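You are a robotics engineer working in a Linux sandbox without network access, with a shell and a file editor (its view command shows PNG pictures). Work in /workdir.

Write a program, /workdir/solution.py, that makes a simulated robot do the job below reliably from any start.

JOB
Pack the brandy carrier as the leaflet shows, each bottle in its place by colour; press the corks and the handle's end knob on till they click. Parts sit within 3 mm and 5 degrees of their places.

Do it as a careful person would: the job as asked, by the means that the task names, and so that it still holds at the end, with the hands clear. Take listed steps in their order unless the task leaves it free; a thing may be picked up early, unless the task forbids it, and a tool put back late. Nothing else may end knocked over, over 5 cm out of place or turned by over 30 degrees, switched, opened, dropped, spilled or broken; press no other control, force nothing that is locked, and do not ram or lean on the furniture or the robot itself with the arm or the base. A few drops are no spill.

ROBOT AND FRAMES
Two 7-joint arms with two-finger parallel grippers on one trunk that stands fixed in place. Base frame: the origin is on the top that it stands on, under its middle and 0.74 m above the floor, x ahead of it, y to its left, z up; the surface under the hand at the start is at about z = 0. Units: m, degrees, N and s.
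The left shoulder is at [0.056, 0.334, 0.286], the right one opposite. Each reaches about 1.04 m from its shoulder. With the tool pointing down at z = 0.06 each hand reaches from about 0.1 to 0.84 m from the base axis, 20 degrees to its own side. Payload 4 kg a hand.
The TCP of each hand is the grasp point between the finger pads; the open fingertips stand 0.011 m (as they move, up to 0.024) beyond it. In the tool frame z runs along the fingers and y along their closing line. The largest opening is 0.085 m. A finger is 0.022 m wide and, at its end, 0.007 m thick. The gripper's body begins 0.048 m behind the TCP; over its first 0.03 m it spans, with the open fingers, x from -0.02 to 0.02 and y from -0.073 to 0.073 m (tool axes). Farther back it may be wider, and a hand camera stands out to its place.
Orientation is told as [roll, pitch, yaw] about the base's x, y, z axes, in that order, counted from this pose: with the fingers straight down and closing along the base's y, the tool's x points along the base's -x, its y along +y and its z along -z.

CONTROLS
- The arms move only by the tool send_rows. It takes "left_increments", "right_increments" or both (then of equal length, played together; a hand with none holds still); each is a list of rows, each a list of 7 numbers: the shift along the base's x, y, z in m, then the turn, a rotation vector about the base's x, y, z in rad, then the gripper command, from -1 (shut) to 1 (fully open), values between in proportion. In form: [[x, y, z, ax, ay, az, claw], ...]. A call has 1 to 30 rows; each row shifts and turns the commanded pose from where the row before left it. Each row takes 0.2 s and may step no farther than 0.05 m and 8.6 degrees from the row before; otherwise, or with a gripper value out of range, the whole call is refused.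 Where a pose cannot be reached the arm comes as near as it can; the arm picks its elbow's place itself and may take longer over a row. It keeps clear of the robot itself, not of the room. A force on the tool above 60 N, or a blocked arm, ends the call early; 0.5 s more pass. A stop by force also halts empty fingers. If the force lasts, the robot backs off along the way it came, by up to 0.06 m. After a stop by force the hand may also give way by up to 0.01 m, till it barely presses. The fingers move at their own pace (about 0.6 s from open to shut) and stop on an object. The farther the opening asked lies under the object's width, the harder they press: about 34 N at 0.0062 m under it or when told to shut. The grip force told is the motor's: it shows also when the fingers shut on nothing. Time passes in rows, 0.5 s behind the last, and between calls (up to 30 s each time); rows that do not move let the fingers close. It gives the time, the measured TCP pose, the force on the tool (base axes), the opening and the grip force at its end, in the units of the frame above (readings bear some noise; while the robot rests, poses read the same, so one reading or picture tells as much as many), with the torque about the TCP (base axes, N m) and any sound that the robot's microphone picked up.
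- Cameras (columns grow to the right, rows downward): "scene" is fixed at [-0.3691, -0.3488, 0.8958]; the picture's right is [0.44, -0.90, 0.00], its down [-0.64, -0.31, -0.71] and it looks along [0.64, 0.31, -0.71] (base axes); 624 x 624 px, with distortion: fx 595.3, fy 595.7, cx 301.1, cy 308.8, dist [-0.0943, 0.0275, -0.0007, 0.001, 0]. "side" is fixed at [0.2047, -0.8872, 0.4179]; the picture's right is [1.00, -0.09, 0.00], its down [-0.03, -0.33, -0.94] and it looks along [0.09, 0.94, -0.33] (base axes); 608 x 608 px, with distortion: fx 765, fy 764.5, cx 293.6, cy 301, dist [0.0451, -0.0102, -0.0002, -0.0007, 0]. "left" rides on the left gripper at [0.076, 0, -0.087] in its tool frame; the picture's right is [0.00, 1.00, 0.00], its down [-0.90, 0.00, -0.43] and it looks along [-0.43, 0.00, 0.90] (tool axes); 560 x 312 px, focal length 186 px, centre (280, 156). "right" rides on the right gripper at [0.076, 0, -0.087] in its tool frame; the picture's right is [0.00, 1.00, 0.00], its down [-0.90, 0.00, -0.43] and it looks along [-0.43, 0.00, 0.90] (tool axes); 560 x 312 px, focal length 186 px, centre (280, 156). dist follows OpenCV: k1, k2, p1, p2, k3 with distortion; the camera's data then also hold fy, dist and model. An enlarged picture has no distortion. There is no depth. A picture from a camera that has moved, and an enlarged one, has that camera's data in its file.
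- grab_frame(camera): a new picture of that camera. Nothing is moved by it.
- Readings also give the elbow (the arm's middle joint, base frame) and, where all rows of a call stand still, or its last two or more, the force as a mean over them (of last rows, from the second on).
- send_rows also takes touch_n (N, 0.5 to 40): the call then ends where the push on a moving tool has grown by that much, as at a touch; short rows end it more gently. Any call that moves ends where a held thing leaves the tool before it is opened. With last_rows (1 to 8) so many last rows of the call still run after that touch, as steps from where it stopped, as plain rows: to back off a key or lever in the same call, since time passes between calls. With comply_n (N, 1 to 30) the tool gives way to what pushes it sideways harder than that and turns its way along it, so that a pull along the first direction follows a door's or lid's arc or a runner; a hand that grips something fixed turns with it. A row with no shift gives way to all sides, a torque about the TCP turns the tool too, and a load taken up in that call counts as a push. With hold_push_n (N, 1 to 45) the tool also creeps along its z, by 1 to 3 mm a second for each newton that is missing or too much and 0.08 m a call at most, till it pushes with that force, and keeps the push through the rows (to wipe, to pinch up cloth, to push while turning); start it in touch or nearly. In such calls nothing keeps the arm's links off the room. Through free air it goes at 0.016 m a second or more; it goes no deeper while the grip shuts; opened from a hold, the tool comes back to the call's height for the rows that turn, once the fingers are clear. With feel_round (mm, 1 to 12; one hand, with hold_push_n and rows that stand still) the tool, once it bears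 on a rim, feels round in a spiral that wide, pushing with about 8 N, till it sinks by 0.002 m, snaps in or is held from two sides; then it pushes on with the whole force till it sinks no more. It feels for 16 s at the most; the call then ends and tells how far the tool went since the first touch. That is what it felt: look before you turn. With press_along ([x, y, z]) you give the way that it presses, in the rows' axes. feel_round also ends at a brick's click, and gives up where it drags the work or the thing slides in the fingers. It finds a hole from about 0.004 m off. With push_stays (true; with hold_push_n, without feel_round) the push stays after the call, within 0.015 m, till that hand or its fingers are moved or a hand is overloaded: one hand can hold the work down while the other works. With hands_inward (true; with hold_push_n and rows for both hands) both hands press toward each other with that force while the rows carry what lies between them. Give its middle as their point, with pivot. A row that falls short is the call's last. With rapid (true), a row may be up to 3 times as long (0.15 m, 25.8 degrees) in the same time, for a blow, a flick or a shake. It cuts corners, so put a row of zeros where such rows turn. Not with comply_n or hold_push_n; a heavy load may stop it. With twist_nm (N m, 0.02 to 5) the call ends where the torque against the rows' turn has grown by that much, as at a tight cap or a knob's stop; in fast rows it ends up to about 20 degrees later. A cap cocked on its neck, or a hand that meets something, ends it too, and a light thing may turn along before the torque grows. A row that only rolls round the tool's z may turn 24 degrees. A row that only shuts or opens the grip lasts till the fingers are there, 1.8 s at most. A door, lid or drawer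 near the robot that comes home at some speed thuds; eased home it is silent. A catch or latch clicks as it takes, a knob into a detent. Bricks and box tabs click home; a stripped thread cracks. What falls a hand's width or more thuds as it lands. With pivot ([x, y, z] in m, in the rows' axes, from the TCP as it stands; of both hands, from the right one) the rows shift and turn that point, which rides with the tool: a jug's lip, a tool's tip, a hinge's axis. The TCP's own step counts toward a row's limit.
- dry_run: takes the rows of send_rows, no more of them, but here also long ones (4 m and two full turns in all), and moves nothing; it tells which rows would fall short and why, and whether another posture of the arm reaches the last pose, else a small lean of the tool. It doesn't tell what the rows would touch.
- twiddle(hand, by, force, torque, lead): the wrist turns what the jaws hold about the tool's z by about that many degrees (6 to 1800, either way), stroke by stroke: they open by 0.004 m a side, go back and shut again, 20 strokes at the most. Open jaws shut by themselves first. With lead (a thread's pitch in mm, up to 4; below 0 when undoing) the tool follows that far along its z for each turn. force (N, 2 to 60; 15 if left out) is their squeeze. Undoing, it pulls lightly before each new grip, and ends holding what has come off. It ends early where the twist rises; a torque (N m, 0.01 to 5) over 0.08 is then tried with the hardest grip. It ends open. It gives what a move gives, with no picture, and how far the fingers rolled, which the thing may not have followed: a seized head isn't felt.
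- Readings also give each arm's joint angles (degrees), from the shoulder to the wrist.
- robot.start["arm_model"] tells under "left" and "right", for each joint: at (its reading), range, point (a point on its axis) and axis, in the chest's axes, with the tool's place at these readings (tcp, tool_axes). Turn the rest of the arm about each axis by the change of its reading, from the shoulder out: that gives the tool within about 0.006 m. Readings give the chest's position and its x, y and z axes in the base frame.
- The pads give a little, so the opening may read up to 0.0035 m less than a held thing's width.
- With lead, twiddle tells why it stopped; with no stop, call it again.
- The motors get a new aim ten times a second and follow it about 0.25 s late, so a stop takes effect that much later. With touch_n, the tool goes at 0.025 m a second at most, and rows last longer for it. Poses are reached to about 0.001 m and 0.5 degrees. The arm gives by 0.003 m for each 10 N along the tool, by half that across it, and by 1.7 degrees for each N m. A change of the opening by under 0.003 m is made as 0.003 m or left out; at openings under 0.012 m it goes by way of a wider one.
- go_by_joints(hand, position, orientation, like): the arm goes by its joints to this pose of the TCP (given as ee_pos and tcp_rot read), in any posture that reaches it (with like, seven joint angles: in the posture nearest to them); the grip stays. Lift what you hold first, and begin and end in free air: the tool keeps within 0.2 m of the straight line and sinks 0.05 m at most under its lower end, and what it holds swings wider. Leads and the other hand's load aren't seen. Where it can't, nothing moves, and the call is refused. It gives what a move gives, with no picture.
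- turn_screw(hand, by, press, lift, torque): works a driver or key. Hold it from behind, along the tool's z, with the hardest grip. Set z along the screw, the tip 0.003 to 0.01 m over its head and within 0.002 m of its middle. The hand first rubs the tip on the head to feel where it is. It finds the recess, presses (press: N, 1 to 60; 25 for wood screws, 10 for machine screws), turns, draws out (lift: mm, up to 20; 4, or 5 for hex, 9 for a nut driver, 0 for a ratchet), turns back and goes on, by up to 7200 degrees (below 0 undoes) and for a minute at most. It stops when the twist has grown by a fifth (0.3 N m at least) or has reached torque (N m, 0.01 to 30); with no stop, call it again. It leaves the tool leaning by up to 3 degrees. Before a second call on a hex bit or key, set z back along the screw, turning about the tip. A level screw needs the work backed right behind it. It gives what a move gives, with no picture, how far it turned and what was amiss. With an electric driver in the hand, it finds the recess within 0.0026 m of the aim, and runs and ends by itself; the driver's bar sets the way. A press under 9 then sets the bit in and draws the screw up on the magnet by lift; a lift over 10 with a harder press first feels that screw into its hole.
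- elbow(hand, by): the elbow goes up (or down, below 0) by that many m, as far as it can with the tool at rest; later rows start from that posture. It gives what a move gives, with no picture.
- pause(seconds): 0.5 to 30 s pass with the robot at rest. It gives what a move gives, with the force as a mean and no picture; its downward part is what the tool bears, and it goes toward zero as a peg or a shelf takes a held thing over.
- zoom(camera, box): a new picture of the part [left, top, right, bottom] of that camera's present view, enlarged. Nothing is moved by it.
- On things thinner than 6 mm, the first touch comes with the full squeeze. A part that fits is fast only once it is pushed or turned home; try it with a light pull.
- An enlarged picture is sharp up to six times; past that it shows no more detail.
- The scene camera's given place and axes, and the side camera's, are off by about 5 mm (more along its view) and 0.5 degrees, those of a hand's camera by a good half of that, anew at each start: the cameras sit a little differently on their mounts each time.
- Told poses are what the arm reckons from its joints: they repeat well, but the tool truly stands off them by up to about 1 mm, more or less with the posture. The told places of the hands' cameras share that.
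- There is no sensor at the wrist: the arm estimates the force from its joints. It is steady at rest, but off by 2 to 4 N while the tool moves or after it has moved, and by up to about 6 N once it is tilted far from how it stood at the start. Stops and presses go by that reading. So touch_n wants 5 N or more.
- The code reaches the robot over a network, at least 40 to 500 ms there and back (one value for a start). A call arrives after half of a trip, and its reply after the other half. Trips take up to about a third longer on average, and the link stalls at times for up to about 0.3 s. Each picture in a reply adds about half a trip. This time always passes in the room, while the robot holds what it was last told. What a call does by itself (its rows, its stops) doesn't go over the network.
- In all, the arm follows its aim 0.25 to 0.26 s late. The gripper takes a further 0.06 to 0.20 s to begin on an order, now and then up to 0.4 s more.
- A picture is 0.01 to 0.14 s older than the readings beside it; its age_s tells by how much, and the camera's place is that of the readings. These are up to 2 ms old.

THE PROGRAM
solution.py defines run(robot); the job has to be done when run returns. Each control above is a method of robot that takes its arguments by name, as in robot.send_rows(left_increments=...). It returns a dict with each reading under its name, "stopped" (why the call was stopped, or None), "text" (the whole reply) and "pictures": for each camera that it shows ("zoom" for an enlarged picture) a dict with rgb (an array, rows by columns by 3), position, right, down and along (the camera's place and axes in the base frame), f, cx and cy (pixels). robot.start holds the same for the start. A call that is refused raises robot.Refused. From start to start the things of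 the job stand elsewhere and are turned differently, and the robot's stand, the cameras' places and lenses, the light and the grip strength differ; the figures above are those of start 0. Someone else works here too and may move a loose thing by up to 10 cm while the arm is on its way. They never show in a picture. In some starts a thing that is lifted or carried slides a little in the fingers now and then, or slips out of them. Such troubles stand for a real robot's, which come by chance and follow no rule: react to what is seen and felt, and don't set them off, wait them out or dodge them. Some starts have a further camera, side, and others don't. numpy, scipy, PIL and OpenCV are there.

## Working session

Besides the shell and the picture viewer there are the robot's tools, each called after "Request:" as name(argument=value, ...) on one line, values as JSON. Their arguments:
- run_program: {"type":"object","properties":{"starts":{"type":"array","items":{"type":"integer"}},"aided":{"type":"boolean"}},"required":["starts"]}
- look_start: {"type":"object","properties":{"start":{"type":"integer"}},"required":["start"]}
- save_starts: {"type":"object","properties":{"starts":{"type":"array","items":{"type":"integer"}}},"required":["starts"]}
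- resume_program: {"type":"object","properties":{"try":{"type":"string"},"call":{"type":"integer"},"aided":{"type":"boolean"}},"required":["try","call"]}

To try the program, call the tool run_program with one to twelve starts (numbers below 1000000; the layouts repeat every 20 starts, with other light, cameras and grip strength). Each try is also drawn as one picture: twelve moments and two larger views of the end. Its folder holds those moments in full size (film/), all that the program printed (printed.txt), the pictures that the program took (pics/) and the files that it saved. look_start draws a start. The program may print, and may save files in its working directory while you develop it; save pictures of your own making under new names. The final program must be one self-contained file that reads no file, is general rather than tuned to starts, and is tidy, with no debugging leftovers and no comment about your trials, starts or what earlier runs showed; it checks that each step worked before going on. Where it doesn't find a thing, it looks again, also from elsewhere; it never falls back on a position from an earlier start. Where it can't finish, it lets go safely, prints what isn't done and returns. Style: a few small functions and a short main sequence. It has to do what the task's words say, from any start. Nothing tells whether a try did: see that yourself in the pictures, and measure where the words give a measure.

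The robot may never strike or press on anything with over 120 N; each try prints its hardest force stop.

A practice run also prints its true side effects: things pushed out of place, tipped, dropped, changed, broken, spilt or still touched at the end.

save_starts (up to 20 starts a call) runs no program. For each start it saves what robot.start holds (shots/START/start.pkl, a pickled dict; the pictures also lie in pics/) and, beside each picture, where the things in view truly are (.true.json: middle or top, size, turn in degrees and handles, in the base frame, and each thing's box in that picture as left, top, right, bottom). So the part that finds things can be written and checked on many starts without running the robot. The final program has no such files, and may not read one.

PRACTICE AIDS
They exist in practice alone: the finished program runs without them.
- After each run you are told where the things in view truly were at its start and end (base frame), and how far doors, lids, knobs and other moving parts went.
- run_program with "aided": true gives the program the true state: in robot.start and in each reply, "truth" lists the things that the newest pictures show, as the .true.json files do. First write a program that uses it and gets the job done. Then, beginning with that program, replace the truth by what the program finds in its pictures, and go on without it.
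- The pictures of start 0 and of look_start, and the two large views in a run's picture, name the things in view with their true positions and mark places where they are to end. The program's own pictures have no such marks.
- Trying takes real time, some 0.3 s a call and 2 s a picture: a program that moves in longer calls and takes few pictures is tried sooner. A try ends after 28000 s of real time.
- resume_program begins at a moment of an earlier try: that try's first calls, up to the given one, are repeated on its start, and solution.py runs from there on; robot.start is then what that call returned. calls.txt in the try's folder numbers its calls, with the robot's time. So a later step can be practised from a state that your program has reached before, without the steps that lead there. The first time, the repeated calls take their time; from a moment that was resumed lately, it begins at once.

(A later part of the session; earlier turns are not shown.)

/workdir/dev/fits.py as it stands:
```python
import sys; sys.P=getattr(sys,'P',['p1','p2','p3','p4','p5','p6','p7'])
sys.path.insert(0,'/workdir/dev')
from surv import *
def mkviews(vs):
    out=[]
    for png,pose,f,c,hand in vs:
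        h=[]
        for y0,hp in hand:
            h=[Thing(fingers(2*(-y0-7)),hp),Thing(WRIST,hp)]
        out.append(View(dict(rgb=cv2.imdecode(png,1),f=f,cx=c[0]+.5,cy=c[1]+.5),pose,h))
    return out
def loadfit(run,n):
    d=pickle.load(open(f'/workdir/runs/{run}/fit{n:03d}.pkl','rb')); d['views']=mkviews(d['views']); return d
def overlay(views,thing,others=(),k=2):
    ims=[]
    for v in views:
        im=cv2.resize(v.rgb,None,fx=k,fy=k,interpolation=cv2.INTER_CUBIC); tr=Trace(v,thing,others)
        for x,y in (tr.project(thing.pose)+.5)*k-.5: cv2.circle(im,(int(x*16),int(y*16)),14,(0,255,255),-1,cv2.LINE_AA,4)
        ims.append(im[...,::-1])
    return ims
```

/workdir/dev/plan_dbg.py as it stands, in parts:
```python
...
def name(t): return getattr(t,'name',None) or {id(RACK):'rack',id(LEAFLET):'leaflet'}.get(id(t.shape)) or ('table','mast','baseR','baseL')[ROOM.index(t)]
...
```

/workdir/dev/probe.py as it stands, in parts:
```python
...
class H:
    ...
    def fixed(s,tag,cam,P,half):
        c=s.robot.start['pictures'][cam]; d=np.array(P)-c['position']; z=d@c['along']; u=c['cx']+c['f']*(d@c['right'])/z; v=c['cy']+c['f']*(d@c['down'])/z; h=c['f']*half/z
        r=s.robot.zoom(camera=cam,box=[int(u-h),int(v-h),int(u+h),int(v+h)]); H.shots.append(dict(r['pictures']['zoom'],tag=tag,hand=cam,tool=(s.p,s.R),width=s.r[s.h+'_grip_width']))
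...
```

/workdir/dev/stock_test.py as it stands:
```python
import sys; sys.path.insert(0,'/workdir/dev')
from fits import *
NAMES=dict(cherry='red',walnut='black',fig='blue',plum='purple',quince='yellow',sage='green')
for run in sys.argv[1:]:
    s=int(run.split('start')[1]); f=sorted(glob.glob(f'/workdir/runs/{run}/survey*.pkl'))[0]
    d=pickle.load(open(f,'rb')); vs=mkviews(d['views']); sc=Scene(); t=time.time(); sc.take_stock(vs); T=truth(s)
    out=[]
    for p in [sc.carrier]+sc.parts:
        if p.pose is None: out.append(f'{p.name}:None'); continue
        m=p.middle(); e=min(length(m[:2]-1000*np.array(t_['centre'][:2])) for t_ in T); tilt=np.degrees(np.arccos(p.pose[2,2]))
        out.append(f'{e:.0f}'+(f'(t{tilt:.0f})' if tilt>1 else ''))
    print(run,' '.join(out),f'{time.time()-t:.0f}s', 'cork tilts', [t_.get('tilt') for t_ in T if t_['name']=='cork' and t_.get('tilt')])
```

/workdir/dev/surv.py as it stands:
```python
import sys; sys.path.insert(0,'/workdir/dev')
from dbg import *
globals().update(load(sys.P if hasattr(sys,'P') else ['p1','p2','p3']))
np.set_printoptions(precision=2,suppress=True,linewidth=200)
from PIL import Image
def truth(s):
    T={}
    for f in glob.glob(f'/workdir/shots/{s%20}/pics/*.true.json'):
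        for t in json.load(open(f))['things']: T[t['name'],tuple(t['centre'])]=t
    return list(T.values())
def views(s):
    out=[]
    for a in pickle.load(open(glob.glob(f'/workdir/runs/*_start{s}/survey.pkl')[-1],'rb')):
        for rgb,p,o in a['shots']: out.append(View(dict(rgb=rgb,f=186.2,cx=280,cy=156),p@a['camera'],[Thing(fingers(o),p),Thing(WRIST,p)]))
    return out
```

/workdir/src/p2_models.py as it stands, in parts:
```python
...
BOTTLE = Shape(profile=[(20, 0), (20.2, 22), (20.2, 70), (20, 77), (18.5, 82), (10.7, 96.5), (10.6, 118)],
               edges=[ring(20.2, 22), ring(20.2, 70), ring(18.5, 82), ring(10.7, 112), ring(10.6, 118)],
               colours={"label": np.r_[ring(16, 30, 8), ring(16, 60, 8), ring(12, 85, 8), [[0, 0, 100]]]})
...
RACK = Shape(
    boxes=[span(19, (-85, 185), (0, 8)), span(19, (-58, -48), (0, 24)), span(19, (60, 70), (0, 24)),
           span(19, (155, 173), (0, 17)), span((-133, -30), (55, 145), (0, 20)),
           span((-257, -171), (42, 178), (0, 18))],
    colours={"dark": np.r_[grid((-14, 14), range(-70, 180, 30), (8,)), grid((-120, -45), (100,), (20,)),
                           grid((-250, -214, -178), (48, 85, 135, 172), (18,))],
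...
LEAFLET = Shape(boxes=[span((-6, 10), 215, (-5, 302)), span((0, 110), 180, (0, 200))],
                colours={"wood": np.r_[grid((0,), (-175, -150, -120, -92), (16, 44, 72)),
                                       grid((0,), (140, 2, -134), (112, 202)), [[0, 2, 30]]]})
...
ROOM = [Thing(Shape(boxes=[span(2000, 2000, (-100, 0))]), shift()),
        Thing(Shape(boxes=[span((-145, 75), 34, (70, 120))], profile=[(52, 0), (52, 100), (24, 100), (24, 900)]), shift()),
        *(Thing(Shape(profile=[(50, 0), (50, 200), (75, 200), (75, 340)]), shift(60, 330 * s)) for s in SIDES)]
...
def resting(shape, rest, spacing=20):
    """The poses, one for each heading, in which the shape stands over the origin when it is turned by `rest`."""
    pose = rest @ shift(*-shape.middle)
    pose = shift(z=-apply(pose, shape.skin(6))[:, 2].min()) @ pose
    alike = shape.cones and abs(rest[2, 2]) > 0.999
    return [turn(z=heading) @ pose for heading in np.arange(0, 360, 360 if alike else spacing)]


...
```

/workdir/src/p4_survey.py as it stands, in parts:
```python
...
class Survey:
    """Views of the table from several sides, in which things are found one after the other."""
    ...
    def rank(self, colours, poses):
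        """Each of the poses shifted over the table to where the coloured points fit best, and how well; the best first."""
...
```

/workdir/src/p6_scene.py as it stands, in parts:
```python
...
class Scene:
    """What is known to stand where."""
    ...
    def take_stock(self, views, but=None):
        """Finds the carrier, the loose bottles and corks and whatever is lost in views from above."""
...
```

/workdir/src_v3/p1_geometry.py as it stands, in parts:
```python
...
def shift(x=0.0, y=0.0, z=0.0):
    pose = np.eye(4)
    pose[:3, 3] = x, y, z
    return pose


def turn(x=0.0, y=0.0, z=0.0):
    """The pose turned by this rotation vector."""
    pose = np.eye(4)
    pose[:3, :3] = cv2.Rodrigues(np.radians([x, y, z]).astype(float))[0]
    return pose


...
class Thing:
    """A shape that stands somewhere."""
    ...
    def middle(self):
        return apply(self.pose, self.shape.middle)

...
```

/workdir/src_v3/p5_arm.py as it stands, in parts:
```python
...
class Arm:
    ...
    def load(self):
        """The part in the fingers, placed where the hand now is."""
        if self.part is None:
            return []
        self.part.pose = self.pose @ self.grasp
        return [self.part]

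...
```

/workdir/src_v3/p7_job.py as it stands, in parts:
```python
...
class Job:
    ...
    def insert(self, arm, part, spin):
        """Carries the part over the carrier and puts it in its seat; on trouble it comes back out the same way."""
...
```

```bash
cd /workdir; export OMP_NUM_THREADS=1 OPENBLAS_NUM_THREADS=1; sed -i 's/        out.append(f.{e:.0f}.+/        if p is not sc.knob: out.append(f"{e:.0f}"+(f"z{p.pose[2,3]:.0f}" if p.shape in (BOTTLE,CORK) and p.pose[2,3]>7 else "")+/' dev/stock_test.py; cat > dev/stock_end.py <<'E'
import sys,re,ast; sys.path.insert(0,'/workdir/dev')
from fits import *
def scene_from(d):
    sc=Scene(); sc.fixed=[*ROOM,Thing(RACK,d['fixed'][0]),Thing(LEAFLET,d['fixed'][1])]
    for p,(n,pose,packed) in zip([sc.carrier]+sc.parts,d['parts']): p.pose,p.packed=pose,packed
    return sc
if __name__=='__main__':
  for run in sys.argv[1:]:
    d=pickle.load(open(sorted(glob.glob(f'/workdir/runs/{run}/survey*.pkl'))[-1],'rb')); vs=mkviews(d['views']); sc=scene_from(d); t=time.time(); sc.take_stock(vs)
    print(run,f'{time.time()-t:.0f}s',' '.join(f"{p.name.split()[0][:3] if p.shape is BOTTLE else p.name[-4:]}:"+('None' if p.pose is None else ','.join(f'{x:.0f}' for x in p.middle())+f't{np.degrees(np.arccos(p.pose[2,2])):.0f}') for p in sc.parts if not p.packed))
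E
(python3 dev/stock_test.py $(cd runs; ls -d 014_* 015_start20[0236] 015_start21[1347]) > tmp/s1.txt 2>&1 &) ; python3 dev/stock_end.py $(cd runs; ls -d 015_*); sleep 45; cat tmp/s1.txt
```

```text
015_start200 6s card:320,-72,44t0 card:324,-104,33t0 cork:488,-348,12t0 cork:272,64,12t0 cork:548,92,12t0 cork:376,120,12t0 cork:320,-116,12t0 cork:352,-120,12t0  rod:316,-96,9t92 knob:316,-172,11t90
015_start201 8s card:420,-124,44t0 card:364,52,51t90 red:548,208,20t90 bla:268,84,59t0 blu:376,252,59t0 pur:472,428,59t0 yel:340,336,59t0 gre:300,276,59t0 cork:380,-268,12t0 cork:288,184,12t0 cork:324,-380,12t0 cork:372,144,12t0 cork:92,-116,12t0 cork:368,-20,12t0  rod:492,-272,9t92 knob:400,84,11t90
015_start202 6s card:420,-200,2t90 card:416,-84,2t90 cork:220,92,12t0 cork:404,24,12t0 cork:360,-76,12t0 cork:268,-144,12t0 cork:500,-344,12t0 cork:484,-48,12t0  rod:424,-80,9t92 knob:608,-72,11t90
015_start203 8s card:448,24,2t90 card:420,-24,44t0 red:484,412,20t90 bla:492,108,20t90 blu:396,280,59t0 pur:364,444,59t0 yel:164,264,59t0 gre:316,296,28t90 cork:408,-208,12t0 cork:300,-216,12t0 cork:344,-140,12t0 cork:404,204,12t0 cork:144,40,12t0 cork:120,-152,12t0  rod:516,-160,9t92 knob:472,0,11t90
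015_start205 6s card:460,-280,25t0 card:360,-196,25t0 cork:344,96,12t0 cork:484,-380,12t0 cork:420,-328,12t0 cork:428,60,12t0 cork:364,-216,12t0 cork:120,-220,12t0  rod:400,-212,9t92 knob:400,-184,11t90
015_start206 8s card:312,-204,2t90 card:360,-196,51t90 red:468,80,59t0 bla:708,-224,20t90 blu:396,152,59t0 pur:224,344,20t90 yel:244,156,59t0 gre:356,76,59t0 cork:448,-68,12t0 cork:124,-188,12t0 cork:288,72,12t0 cork:308,-316,12t0 cork:56,-64,12t0 cork:92,124,12t0  rod:552,-324,9t92 knob:320,-220,11t90
015_start209 7s card:536,-168,2t90 card:424,-224,2t90 red:500,184,59t0 cork:496,8,12t0 cork:564,36,12t0 cork:280,-288,12t0 cork:432,-392,12t0 cork:296,-268,31t90 cork:588,-252,10t64  rod:440,-292,9t92 knob:540,-172,11t90
015_start211 8s card:388,-20,2t90 card:424,-176,44t0 red:384,232,59t0 bla:428,260,59t0 blu:320,188,59t0 pur:468,340,59t0 yel:304,464,59t0 gre:340,256,59t0 cork:536,-20,12t0 cork:452,-20,12t0 cork:332,-272,12t0 cork:356,-180,12t0 cork:468,212,12t0 cork:152,-216,12t0  rod:356,-88,9t92 knob:204,92,11t90
015_start213 8s card:432,-200,2t90 card:420,-328,25t0 red:440,68,59t0 bla:400,-80,59t0 blu:344,-32,117t0 pur:476,228,59t0 yel:212,276,59t0 gre:200,4,59t0 cork:276,-108,12t0 cork:248,-176,12t0 cork:376,-228,12t0 cork:616,-256,12t0 cork:432,-400,12t0 cork:480,24,12t0  rod:428,-264,9t92 knob:236,-400,11t90
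015_start214 8s card:408,28,2t90 card:388,-112,33t0 red:416,112,59t0 bla:388,232,59t0 blu:392,380,20t90 pur:508,416,20t90 yel:308,720,20t90 gre:240,128,59t0 cork:660,-80,12t0 cork:424,-256,12t0 cork:352,-216,12t0 cork:400,-40,12t0 cork:188,-104,12t0 cork:384,-188,12t0  rod:420,32,9t92 knob:416,208,11t90
015_start217 8s card:420,-244,44t0 card:364,-84,2t90 red:396,256,59t0 bla:368,212,59t0 blu:220,172,59t0 pur:312,276,59t0 yel:144,124,59t0 gre:300,-24,59t0 cork:452,-60,12t0 cork:396,-312,12t0 cork:204,-360,12t0 cork:572,-308,12t0 cork:348,-372,12t0 cork:452,160,12t0  rod:328,-84,9t92 knob:248,-360,11t90
015_start218 8s card:476,-84,2t90 card:428,-276,44t0 red:364,68,59t0 bla:360,20,59t0 blu:252,216,59t0 pur:436,136,59t0 yel:448,188,59t0 gre:164,4,59t0 cork:512,-96,12t0 cork:592,-128,12t0 cork:168,-208,12t0 cork:480,-84,12t0 cork:280,-372,12t0 cork:448,-80,12t0  rod:444,-340,9t92 knob:256,-40,11t90
```

```bash
cd /workdir; export OMP_NUM_THREADS=1 OPENBLAS_NUM_THREADS=1; cat tmp/s1.txt; cat > tmp/s2.py <<'E'
import sys; sys.path.insert(0,'/workdir/dev')
from stock_end import *
for run in sys.argv[1:]:
    d=pickle.load(open(sorted(glob.glob(f'/workdir/runs/{run}/survey*.pkl'))[-1],'rb')); vs=mkviews(d['views']); sc=scene_from(d)
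    sv=Survey(vs,ROOM[1:]+[sc.fixed[-1]]); o=[]
    for p in sc.parts[2:8]:
        if p.packed: continue
        r=[sv.rank(p.colours,[shift(z=l)@q for q in resting(BOTTLE,rest) for l in ls])[0][1] for rest,ls in ((shift(),[0]),(turn(y=90),[0]),(turn(y=90),[8,19,58]))]
        o.append(f"{p.name[:3]} {r[0]:.2f}/{r[1]:.2f}/{r[2]:.2f}")
    print(run[-3:],'  '.join(o))
E
python3 tmp/s2.py 015_start201 015_start203 015_start206 015_start211 015_start214 015_start217 015_start218 014_start119 014_start103
```

```text
201 red 0.44/0.79/0.76  bla 0.66/0.48/0.58  blu 0.45/0.54/0.56  pur 0.45/0.49/0.52  yel 0.54/0.66/0.67  gre 0.52/0.37/0.40
203 red 0.43/0.76/0.73  bla 0.30/0.54/0.52  blu 0.42/0.53/0.55  pur 0.52/0.45/0.50  yel 0.42/0.56/0.55  gre 0.32/0.52/0.52
206 red 0.59/0.76/0.75  bla 0.25/0.50/0.48  blu 0.50/0.39/0.40  pur 0.32/0.49/0.49  yel 0.58/0.71/0.69  gre 0.49/0.36/0.37
211 red 0.72/0.56/0.61  bla 0.60/0.47/0.52  blu 0.31/0.37/0.41  pur 0.50/0.41/0.46  yel 0.48/0.67/0.66  gre 0.35/0.44/0.45
214 red 0.59/0.80/0.81  bla 0.60/0.48/0.52  blu 0.26/0.52/0.49  pur 0.35/0.58/0.57  yel 0.49/0.77/0.75  gre 0.45/0.35/0.36
217 red 0.72/0.54/0.61  bla 0.47/0.64/0.65  blu 0.32/0.39/0.38  pur 0.54/0.40/0.43  yel 0.57/0.49/0.49  gre 0.45/0.24/0.32
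218 red 0.56/0.79/0.76  bla 0.40/0.35/0.39  blu 0.50/0.40/0.42  pur 0.42/0.50/0.51  yel 0.51/0.65/0.68  gre 0.54/0.44/0.44Traceback (most recent call last):
  File "/workdir/tmp/s2.py", line 4, in <module>
    d=pickle.load(open(sorted(glob.glob(f'/workdir/runs/{run}/survey*.pkl'))[-1],'rb')); vs=mkviews(d['views']); sc=scene_from(d)
                                                                                                                    ~~~~~~~~~~^^^
  File "/workdir/dev/stock_end.py", line 4, in scene_from
    sc=Scene(); sc.fixed=[*ROOM,Thing(RACK,d['fixed'][0]),Thing(LEAFLET,d['fixed'][1])]
                                           ~~~~~~~~~~^^^
IndexError: list index out of range
```

```bash
cd /workdir; export OMP_NUM_THREADS=1 OPENBLAS_NUM_THREADS=1; cat tmp/s1.txt; ps aux | grep stock_test | head -2
```

```text
014_start101 1 1 1 2 5 2 5 1 1 2 3 1 2 1 1 1(t90) 8s cork tilts []
014_start103 1 1 1 3 2 4 3 3 5 2 2 1 4 1 1 1(t90) 8s cork tilts []
014_start104 1 1 1 3 4 0 4 2 3 1 1 2 1 1 2 1(t90) 8s cork tilts []
014_start105 2 3 3 1 3 1 1 0 4 2 1 3 2 2 1 3(t90) 8s cork tilts []
014_start107 1 1 1 2 3 2 1 2 3 1 2 1 1 2 1 1(t90) 8s cork tilts []
014_start108 1 3 3 4 4 2 4 4 3 2 2 1 1 1 3 3(t90) 8s cork tilts []
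014_start109 1 3 3 4 2 6 3 2 2 1 3 3 1 1 1 3(t90) 8s cork tilts []
014_start110 1 1 1 3 2 4 4 2 2 1 2 1 1 1 2 1(t90) 8s cork tilts []
014_start115 1 4 4 4 4 1 1 3 5 2 0 2 3 1 4 4(t90) 8s cork tilts [65]
014_start116 1 1 1 2 3 2 3 1 3 1 1 2 1 4 4 1(t90) 8s cork tilts [65]
014_start118 2 1 1 2 1 1 5 4 4 3 2 6 5 2 4 1(t90) 8s cork tilts []
014_start119 1 3 3 1 2 1 2 3 1 1 1 4 1 3 1 3(t90) 8s cork tilts []
015_start200 1 1 1 1 3 2 4 3 3 2 2 2 1 1 2 1(t90) 8s cork tilts []
015_start202 0 1 1 1 3 3 4 2 3 3 2 2 2 1 1 1(t90) 8s cork tilts []
015_start203 0 1 1 3 2 4 3 3 1 2 2 2 1 1 1 1(t90) 8s cork tilts []
015_start206 0 1 1 1 2 4 2 5 4 1 0 1 1 3 1 1(t90) 7s cork tilts []
015_start211 1 1 1 2 1 2 4 6 1 0 2 3 3 1 1 1(t90) 8s cork tilts []
015_start213 1 3 3 3 2 3 4 4 3 1 3 1 1 1 1 3(t90) 8s cork tilts []
015_start214 0 3 3 2 1 1 1 2 1 2 1 1 2 2 1 3(t90) 8s cork tilts []
015_start217 2 1 1 5 2 2 1 1 1 3 3 1 4 1 2 1(t90) 8s cork tilts []
agent     6823  0.0  0.0   4320  2648 ?        S    01:35   0:00 grep stock_test
```

```bash
cd /workdir && ls && wc -l src/*.py src_v3/*.py
```

```text
build.sh
dev
pics
runs
shots
solution.py
src
src_v1
src_v3
start0
tmp
   170 src/p1_geometry.py
   197 src/p2_models.py
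   118 src/p3_vision.py
    92 src/p4_survey.py
   173 src/p5_arm.py
   234 src/p6_scene.py
   300 src/p7_job.py
   170 src_v3/p1_geometry.py
   178 src_v3/p2_models.py
   117 src_v3/p3_vision.py
    83 src_v3/p4_survey.py
   173 src_v3/p5_arm.py
   225 src_v3/p6_scene.py
   300 src_v3/p7_job.py
  2530 total
```

```bash
cd /workdir && cat src/p1_*.py src/p2_*.py
```

```text
"""Packs the brandy carrier: divider cards, bottles, corks, handle rod and end knob.

Lengths are in mm and angles in degrees; a pose is a 4 x 4 matrix. Things are found by their
colours in views from above, and placed exactly by fitting their outlines to enlarged pictures.
"""
import copy
import functools
import itertools
from collections import namedtuple

import cv2
import numpy as np
from scipy.optimize import least_squares
from scipy.spatial.transform import Rotation


class Trouble(Exception):
    """A step did not go as planned."""


# ---------------------------------------------------------------- poses


def shift(x=0.0, y=0.0, z=0.0):
    pose = np.eye(4)
    pose[:3, 3] = x, y, z
    return pose


def turn(x=0.0, y=0.0, z=0.0):
    """The pose turned by this rotation vector."""
    pose = np.eye(4)
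    pose[:3, :3] = cv2.Rodrigues(np.radians([x, y, z]).astype(float))[0]
    return pose


def nudge(six):
    """The pose for a shift and a rotation vector."""
    return shift(*six[:3]) @ turn(*six[3:])


def difference(start, end):
    """The shift and the rotation vector, in base axes, that lead from one pose to the other."""
    rotation = Rotation.from_matrix(end[:3, :3] @ start[:3, :3].T)
    return np.r_[end[:3, 3] - start[:3, 3], rotation.as_rotvec(degrees=True)]


def apply(pose, points):
    return np.asarray(points) @ pose[:3, :3].T + pose[:3, 3]


def inverse(pose):
    return np.linalg.inv(pose)


def length(vectors):
    return np.linalg.norm(vectors, axis=-1)


def unit(vectors):
    return vectors / (length(vectors)[..., None] + 1e-9)


def cross(a, b):
    return np.array([a[1] * b[2] - a[2] * b[1], a[2] * b[0] - a[0] * b[2], a[0] * b[1] - a[1] * b[0]])


def bearing(vector):
    return np.degrees(np.arctan2(vector[1], vector[0]))


def wrap(angle):
    return (angle + 180) % 360 - 180


def pointing(heading, tilt=0.0):
    """The tool pointing down, its camera toward heading; with tilt the fingers lead that way."""
    return turn(z=heading) @ turn(x=180) @ turn(y=tilt)


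# ---------------------------------------------------------------- shapes


def span(x, y, z):
    """A box, as its lowest and highest corner, from its ranges; a single r stands for -r..r."""
    return np.array([(-r, r) if np.isscalar(r) else sorted(r) for r in (x, y, z)], float).T


def grid(*axes):
    return np.array(list(itertools.product(*axes)), float)


def ring(radius, z, count=32):
    angles = np.linspace(0, 2 * np.pi, count + 1)
    return np.c_[radius * np.cos(angles), radius * np.sin(angles), np.full(count + 1, z)]


def rectangle(x, y, z):
    (x0, y0, _), (x1, y1, _) = span(x, y, 0)
    return np.array([[x0, y0, z], [x1, y0, z], [x1, y1, z], [x0, y1, z], [x0, y0, z]])


def frame(x, y, z):
    """The edges of a box."""
    low, high = (rectangle(x, y, level) for level in z)
    return [low, high, *np.stack([low[:4], high[:4]], axis=1)]


class Shape:
    """A solid of boxes and of a profile [(radius, z), ...] turned about z.
    Its edges (polylines) and its colours ({colour: points}) show a camera where it is."""

    def __init__(self, boxes=(), profile=(), edges=(), colours=None):
        self.boxes, self.edges, self.colours = list(boxes), list(edges), colours
        self.cones = [(low, high) for low, high in zip(profile, profile[1:]) if high[1] > low[1]]
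        corners = np.concatenate(self.boxes + [span(r, r, (z, z)) for r, z in profile])
        self.bounds = np.array([corners.min(axis=0), corners.max(axis=0)])
        self.middle, self.corners = self.bounds.mean(axis=0), grid(*self.bounds.T)

    def distance(self, points):
        """Roughly how far the points lie outside the solid (inside: below 0)."""
        gaps = [np.maximum(low - points, points - high) for low, high in self.boxes]
        radius, z = length(points[:, :2]), points[:, 2]
        for (r0, z0), (r1, z1) in self.cones:
            gaps.append(np.c_[radius - np.interp(z, (z0, z1), (r0, r1)), np.maximum(z0 - z, z - z1)])
        return np.min([length(np.maximum(gap, 0)) + np.minimum(gap.max(axis=1), 0) for gap in gaps], axis=0)

    def skin(self, spacing):
        """Points all over the surface."""
        points = []
        for low, high in self.boxes:
            block = grid(*(np.linspace(a, b, int((b - a) / spacing) + 2) for a, b in zip(low, high)))
            points.append(block[((block == low) | (block == high)).any(axis=1)])
        for low, high in self.cones:
            for radius, z in np.linspace(low, high, int((high[1] - low[1]) / spacing) + 2):
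                points.append(ring(radius, z, int(2 * np.pi * radius / spacing) + 4))
        return np.concatenate(points)

    def outline(self, eye):
        """Points on the edges and on the contours seen from eye, and the lines' directions there."""
        lines = list(self.edges)
        for (r0, z0), (r1, z1) in self.cones:
            cosine = (r0 + (r1 - r0) * (eye[2] - z0) / (z1 - z0)) / length(eye[:2])
            for side in (-1, 1) if abs(cosine) < 1 else ():
                spin = turn(z=bearing(eye) + side * np.degrees(np.arccos(cosine)))
                lines.append(apply(spin, [[r0, 0, z0], [r1, 0, z1]]))
        spacing = np.clip(length(self.bounds[1] - self.bounds[0]) / 60, 0.8, 3)
        pieces = [np.linspace(a, b, int(length(b - a) / spacing) + 2)
                  for line in lines for a, b in zip(line, line[1:])]
        starts, ends = np.concatenate([p[:-1] for p in pieces]), np.concatenate([p[1:] for p in pieces])
        return (starts + ends) / 2, unit(ends - starts)


class Thing:
    """A shape that stands somewhere."""

    def __init__(self, shape, pose):
        self.shape, self.pose = shape, pose

    def middle(self):
        return apply(self.pose, self.shape.middle)

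    def distance(self, points, most):
        """How far the points lie from the thing, told up to `most`."""
        corners = apply(self.pose, self.shape.corners)
        gaps = np.full(points.shape[:-1], float(most))
        near = np.flatnonzero(gaps.size and cv2.inRange(points.reshape(1, -1, 3), corners.min(axis=0) - most, corners.max(axis=0) + most))
        if len(near):
            gaps.flat[near] = np.minimum(self.shape.distance(apply(inverse(self.pose), points.reshape(-1, 3)[near])), most)
        return gaps


# ---------------------------------------------------------------- the parts, the room and the hand

FLOOR, RIM, POST_TOP, HOLE = 8, 58, 169, 152    # heights in the carrier; its plum logo faces -y
SIDES = (-1, 1)

CARRIER = Shape(
    boxes=[span(74, 49.4, (0, FLOOR)), span(66, 1.5, (0, RIM))]
    + [span(74, (43.5 * s, 49.4 * s), (0, RIM)) for s in SIDES]
    + [span((66 * s, 74 * s), 49.4, (0, RIM)) for s in SIDES]
    + [span((66 * s, 74 * s), 14, (0, POST_TOP)) for s in SIDES],
    edges=frame(74, 49.4, (0, RIM)) + [rectangle(66, 43.5, RIM), rectangle(66, 1.5, RIM)]
    + [edge for s in SIDES for edge in frame((66 * s, 74 * s), 14, (RIM, POST_TOP))[1:]]
    + [apply(shift(z=HOLE) @ turn(y=90), ring(6.7, x, 20)) for x in (-74, -66, 66, 74)],
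    colours={"wood": np.r_[grid((-66, -22, 22, 66), (-43, 0, 43), (8, 52)), grid((-70, 70), (0,), (90, 125, 160))]})
HALF_CARD = np.array([(0, 1.5, 25), (1.8, 1.5, 25), (1.8, 1.5, 5), (5, 1.5, 0), (42, 1.5, 0), (43, 1.5, 4),
                      (43, 1.5, 50), (0, 1.5, 50)])
CARD = Shape(boxes=[span(43, 1.5, (0, 50))],
             edges=[*(HALF_CARD * (s, t, 1) for s in SIDES for t in SIDES),
                    *(grid((43 * s,), np.linspace(-1.2, 1.2, 16), (50,)) for s in SIDES)],
             colours={"card": grid((-39, -24, -8, 8, 24, 39), (0,), (4, 25, 46))})
BOTTLE = Shape(profile=[(20, 0), (20.2, 22), (20.2, 70), (20, 77), (18.5, 82), (10.7, 96.5), (10.6, 118)],
               edges=[ring(20.2, 22), ring(20.2, 70), ring(18.5, 82), ring(10.7, 112), ring(10.6, 118)],
               colours={"label": np.r_[ring(16, 30, 8), ring(16, 60, 8), ring(12, 85, 8), [[0, 0, 100]]]})
CORK = Shape(profile=[(4.5, 0), (6.8, 4), (7, 14.5), (11.85, 14.5), (11.85, 25)],
             edges=[ring(4.5, 0, 16), ring(11.85, 14.5), ring(11.85, 25)],
             colours={"brown": np.r_[ring(7, 19, 6), [[0, 0, 14], [0, 0, 24]]]})
KNOB = Shape(profile=[(10.85, 0), (10.85, 19), (8, 22)], edges=[ring(10.85, 0), ring(6.9, 0), ring(10.85, 19), ring(8, 22)],
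             colours={"brown": np.r_[ring(6, 5, 6), ring(6, 16, 6)]})
ROD = Shape(profile=[(8, 0), (11, 3), (11, 20), (6, 20), (6, 179), (4.4, 181)],
            edges=[ring(8, 0), ring(11, 3), ring(11, 20), ring(6, 179, 72), ring(4.4, 181, 16)],
            colours={"brown": ring(5, 10, 4), "wood": grid((0,), (0,), range(30, 180, 12))})

# The fixed rail that offers rod and knob, the stand of the cards and the plate beside them.
RACK = Shape(
    boxes=[span(19, (-85, 185), (0, 8)), span(19, (-58, -48), (0, 24)), span(19, (60, 70), (0, 24)),
           span(19, (155, 173), (0, 17)), span((-133, -30), (55, 145), (0, 20)),
           span((-257, -171), (42, 178), (0, 18))],
    colours={"dark": np.r_[grid((-14, 14), range(-70, 180, 30), (8,)), grid((-120, -45), (100,), (20,)),
                           grid((-250, -214, -178), (48, 85, 135, 172), (18,))],
             "wood": np.r_[grid((0,), range(-60, 90, 20), (26,)), grid((-110, -81, -52), (75, 125), (45,))]})
LEAFLET_LEAN = turn(y=30)
LEAFLET = Shape(boxes=[span((-6, 10), 215, (-5, 302)), span((0, 110), 180, (0, 200))],
                colours={"wood": np.r_[grid((0,), (-175, -150, -120, -92), (16, 44, 72)),
                                       grid((0,), (140, 2, -134), (112, 202)), [[0, 2, 30]]]})

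SHOULDER = np.array([60, 330, 286])
ROOM = [Thing(Shape(boxes=[span(2000, 2000, (-100, 0))]), shift()),
        Thing(Shape(boxes=[span((-145, 75), 34, (70, 120))], profile=[(52, 0), (52, 100), (24, 100), (24, 900)]), shift()),
        *(Thing(Shape(profile=[(50, 0), (50, 200), (75, 200), (75, 340)]), shift(60, 330 * s)) for s in SIDES)]

# The hand camera's nominal place in the tool frame, and edges of the open hand in its view.
CAMERA = shift(76.2, 0.1, -86.7) @ turn(y=-25.48) @ turn(z=90)
HAND_EDGES = np.array([
    [[-10.8, 42.5, -24.5], [-10.7, 42.5, 3.5]], [[-5, 42.5, 11.2], [5, 42.5, 11.2]],
    [[10.5, 45, 8.5], [10.5, 49.3, 8.5]], [[11, 44.5, -26], [11, 48.3, -26]],
    [[11.15, 49, -22], [11.15, 49, -2]], [[7.1, 55.85, -21], [7.15, 55.8, -11]],
    [[-20.5, 46.95, -25.95], [-19.7, 37.45, -37.15]], [[9.6, 8.2, -47.65], [9.6, 14.4, -47.65]],
    [[10, 6.65, -48.2], [10, 0.85, -49.8]], [[10.5, 15.3, -49.25], [10.5, 15.35, -51.5]]])
OPEN_HAND = Shape(boxes=[span(1, 1, 1)], edges=[*HAND_EDGES, *HAND_EDGES * [1, -1, 1]])
WRIST = Shape(boxes=[span(20, 38, (-80, -48)), span((66, 100), 16, (-118, -84)), span((30, 80), 8, (-135, -105)),
                     span((0, 82), 47, (-185, -140)), span((-62, -30), 25, (-138, -88))],
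              profile=[(48, -340), (48, -140), (42, -135), (40, -75)])


def fingertip(opening):
    """How far the fingertips stand beyond the TCP."""
    return min(np.sqrt(57.2 ** 2 - (opening / 2 - 4.9) ** 2) - 32, 24.5)


def fingers(opening):
    """The two fingers with their links, in the tool frame."""
    half, tip = opening / 2, fingertip(opening)
    knuckle = [np.interp(opening, (0, 42.5, 85), values) for values in ((55.2, 60.8, 62.1), (-63.5, -73.8, -87.3))]
    sections = [(x, half + y0, half + y1, tip + z0, tip + z1) for x, y0, y1, z0, z1 in
                ((11, 0, 7, -38, 0), (7.5, 0, 13.5, -38, -17), (20, 1, 14, -60, -39), (14, 7, 26, -58, -42))]
    sections += [(14, y - 5.5, y + 5.5, z - 5.5, z + 5.5) for y, z in np.linspace((half + 25.7, tip - 51), knuckle, 7)]
    sections += [(14, 14, knuckle[0] - 6, -90, knuckle[1])]
    return Shape(boxes=[span(x, (s * y0, s * y1), (z0, z1)) for x, y0, y1, z0, z1 in sections for s in SIDES])


@functools.lru_cache
def hand_points(opening):
    """Points all over the hand, with the room that each wants round it."""
    near, far = fingers(opening).skin(6), WRIST.skin(16)
    points = np.r_[near, far]
    return points, np.interp(-points[:, 2], (40, 50, 110, 200), (0, 2, 2, 8))


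# ---------------------------------------------------------------- how each kind of part is handled

HALF_TURNS = [shift(), turn(z=180)]
ANY_TURN = [turn(z=angle) for angle in range(0, 360, 15)]
ALONG_Y = turn(z=90) @ turn(y=90)       # as rod and knob lie on the rail

Hold = namedtuple("Hold", "drawback width pose")


def hold(drawback, width, place, tilt=0, depth=0, aside=0):
    """A way to hold a part: the tool leans by tilt, and its fingertips reach `depth` past this place on the part."""
    return Hold(drawback, width, place @ pointing(0, tilt) @ shift(aside, 0, depth - fingertip(width)))


def tilted(*tilts):
    return [turn(y=tilt) for tilt in tilts]


def resting(shape, rest, spacing=20):
    """The poses, one for each heading, in which the shape stands over the origin when it is turned by `rest`."""
    pose = rest @ shift(*-shape.middle)
    pose = shift(z=-apply(pose, shape.skin(6))[:, 2].min()) @ pose
    alike = shape.cones and abs(rest[2, 2]) > 0.999
    return [turn(z=heading) @ pose for heading in np.arange(0, 360, 360 if alike else spacing)]


def lying_anyhow(shape):
    """Poses over the origin that sample all the ways in which the shape may lean."""
    spacing = min(1300 // length(np.ptp(shape.bounds, axis=0)), 22.5)
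    return [pose for tilt in np.arange(0, 181, spacing) for spin in np.arange(0, 1 if shape.cones else 180, spacing)
            for pose in resting(shape, turn(y=tilt) @ turn(z=spin), spacing / max(np.sin(np.radians(tilt)), 0.1))]


# holds:  how the fingers may take it, and slack: how much wider they like to come for it;
# spins:  turns that leave it the same, and rests: those in which it rests on the table;
# above:  its pose, counted from its seat, from where it comes down;
# legs:   the runs of such poses that lead it home, each of them aimed anew;
# beyond: how far past its seat it is pushed to feel it, and short: how far before its seat it may stop;
# clicks: whether it is then pressed on; hands: those that may put it in.
Kind = namedtuple("Kind", "shape holds slack spins rests above legs beyond short clicks hands",
                  defaults=((), 6, 4, False, ("left", "right")))

CORNER_FIRST = [shift(x, 0, z) @ turn(y=tilt)
                for x, z, tilt in ((-2, 58, 3), (-2, 50, 3), (2, 49.5, 3), (2.5, 44, 3), (2, 38, 0), (2, 0, 0))]
KINDS = {
    "carrier": Kind(CARRIER, [hold(0, 8, shift(70 * s, 0, 142) @ turn(z=90 * t)) for s in SIDES for t in SIDES],
                    24, [shift()], (), shift(z=30)),
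    "card": Kind(CARD, [*(hold(abs(tilt - 15) / 15, 3, shift(x, 0, 40), tilt, 8)
                          for x, tilt in ((-20, 15), (-19, 20), (-18, 25), (20, -15), (18, -25))),
                        *(hold(4, 3, shift(-25 * s, 0, z), tilt * s, 4) for z, tilt in ((45, 45), (5, 135)) for s in SIDES),
                        *(hold(4, 50, shift(-22 * s, 0, 25) @ turn(x=90), tilt * s, depth)
                          for tilt, depth in ((0, 0.7), (45, -7)) for s in SIDES)],
                 24, HALF_TURNS, [turn(x=90), *tilted(0, 90)], shift(z=176), [CORNER_FIRST]),
    "bottle": Kind(BOTTLE, [*(hold(((tilt - 5) / 25) ** 2, 21.2, shift(z=108), tilt, 10 - abs(tilt) / 8)
                              for tilt in range(-40, 41, 10)),
                            *(hold(3, 40.4, shift(z=58), tilt * s, 10) for tilt in (45, 90) for s in SIDES)],
                   24, ANY_TURN, tilted(0, 90), shift(z=176), [[shift(z=58), shift()]]),
    "cork": Kind(CORK, [*(hold(((tilt - 8) / 25) ** 2, 24, shift(z=20), tilt, 7 - abs(tilt) / 11)
                          for tilt in (-45, *range(-40, 41, 10), 45)),
                        *(hold(2, 24, shift(z=20), tilt * s, 5) for tilt in (65, 90) for s in SIDES),
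                        *(hold(2, 24, shift(z=20), 135 * s, 0.5, -6 * s) for s in SIDES)],
                 24, ANY_TURN, tilted(0, 64.3, 90, 180), shift(z=71), [[shift(z=20), shift()]], short=7, clicks=True),
    "rod": Kind(ROD, [*(hold(abs(tilt + 120) / 20 + (7 - depth) / 2, 22, shift(z=8.5 - depth / 2), tilt, depth)
                        for depth in (7, 4) for tilt in (-120, -115, -110)),
                      *(hold(4, 12, shift(z=z), 90 * s, 4) for z in (50, 85, 120) for s in SIDES)],
                24, HALF_TURNS, tilted(91.8), shift(43, 0, -171),
                [[shift(z=start), shift(z=end)] for start, end in ((-171, -153), (-153, -31), (-31, -13), (-13, 0))],
                beyond=0, hands=("right",)),
    "knob": Kind(KNOB, [hold(abs(tilt - 90) / 15, 22, shift(z=13.5), tilt * s, max(4.5 - abs(tilt - 90) / 8, 2))
                        for tilt in (90, 82, 75, 45, 135) for s in SIDES],
                 12, ANY_TURN, tilted(90, 0, 180), shift(43, 0, 22), [[shift(z=22), shift()]],
                 beyond=2, clicks=True, hands=("left",))}


class Part(Thing):
    """A part of the job, with its seat on the part that takes it. Its pose is None while it is not known."""

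    def __init__(self, name, base=None, seat=None):
        self.name, self.kind, self.base, self.seat = name, KINDS[name.split()[-1]], base, seat
        super().__init__(self.kind.shape, None)
        self.colours = {name.split()[0] if colour == "label" else colour: points
                        for colour, points in self.shape.colours.items()}
        self.packed = self.clicked = False
        self.home = None        # where it was last taken from
        self.handler = None     # the arm that put it in, and that tool's pose counted from its seat

    def goal(self):
        return self.base.pose @ self.seat

    def way_in(self):
        """The direction in which it goes home."""
        return self.goal()[:3, 2] * -np.sign(self.kind.legs[0][0][2, 3])

    def done(self):
        return self.packed and self.clicked >= self.kind.clicks


def leaflet_steps(carrier):
    """The parts in the leaflet's order: cards, back row, front row, corks, rod, knob."""
    cells = zip(("red", "black", "blue", "purple", "yellow", "green"), grid((22.5, -22.5), (-45, 0, 45)))
    bottles = [Part(f"{colour} bottle", carrier, shift(x, y, FLOOR)) for colour, (y, x) in cells]
    return [*(Part(f"{side} card", carrier, shift(22.5 * s, 0, FLOOR) @ turn(z=90))
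              for side, s in zip(("left", "right"), SIDES)),
            *bottles,
            *(Part(f"{bottle.name}'s cork", bottle, shift(z=105.5)) for bottle in bottles),
            Part("handle rod", carrier, shift(94.5, 0, HOLE) @ turn(y=-90)),
            Part("end knob", carrier, shift(-74, 0, HOLE) @ turn(y=-90))]
```

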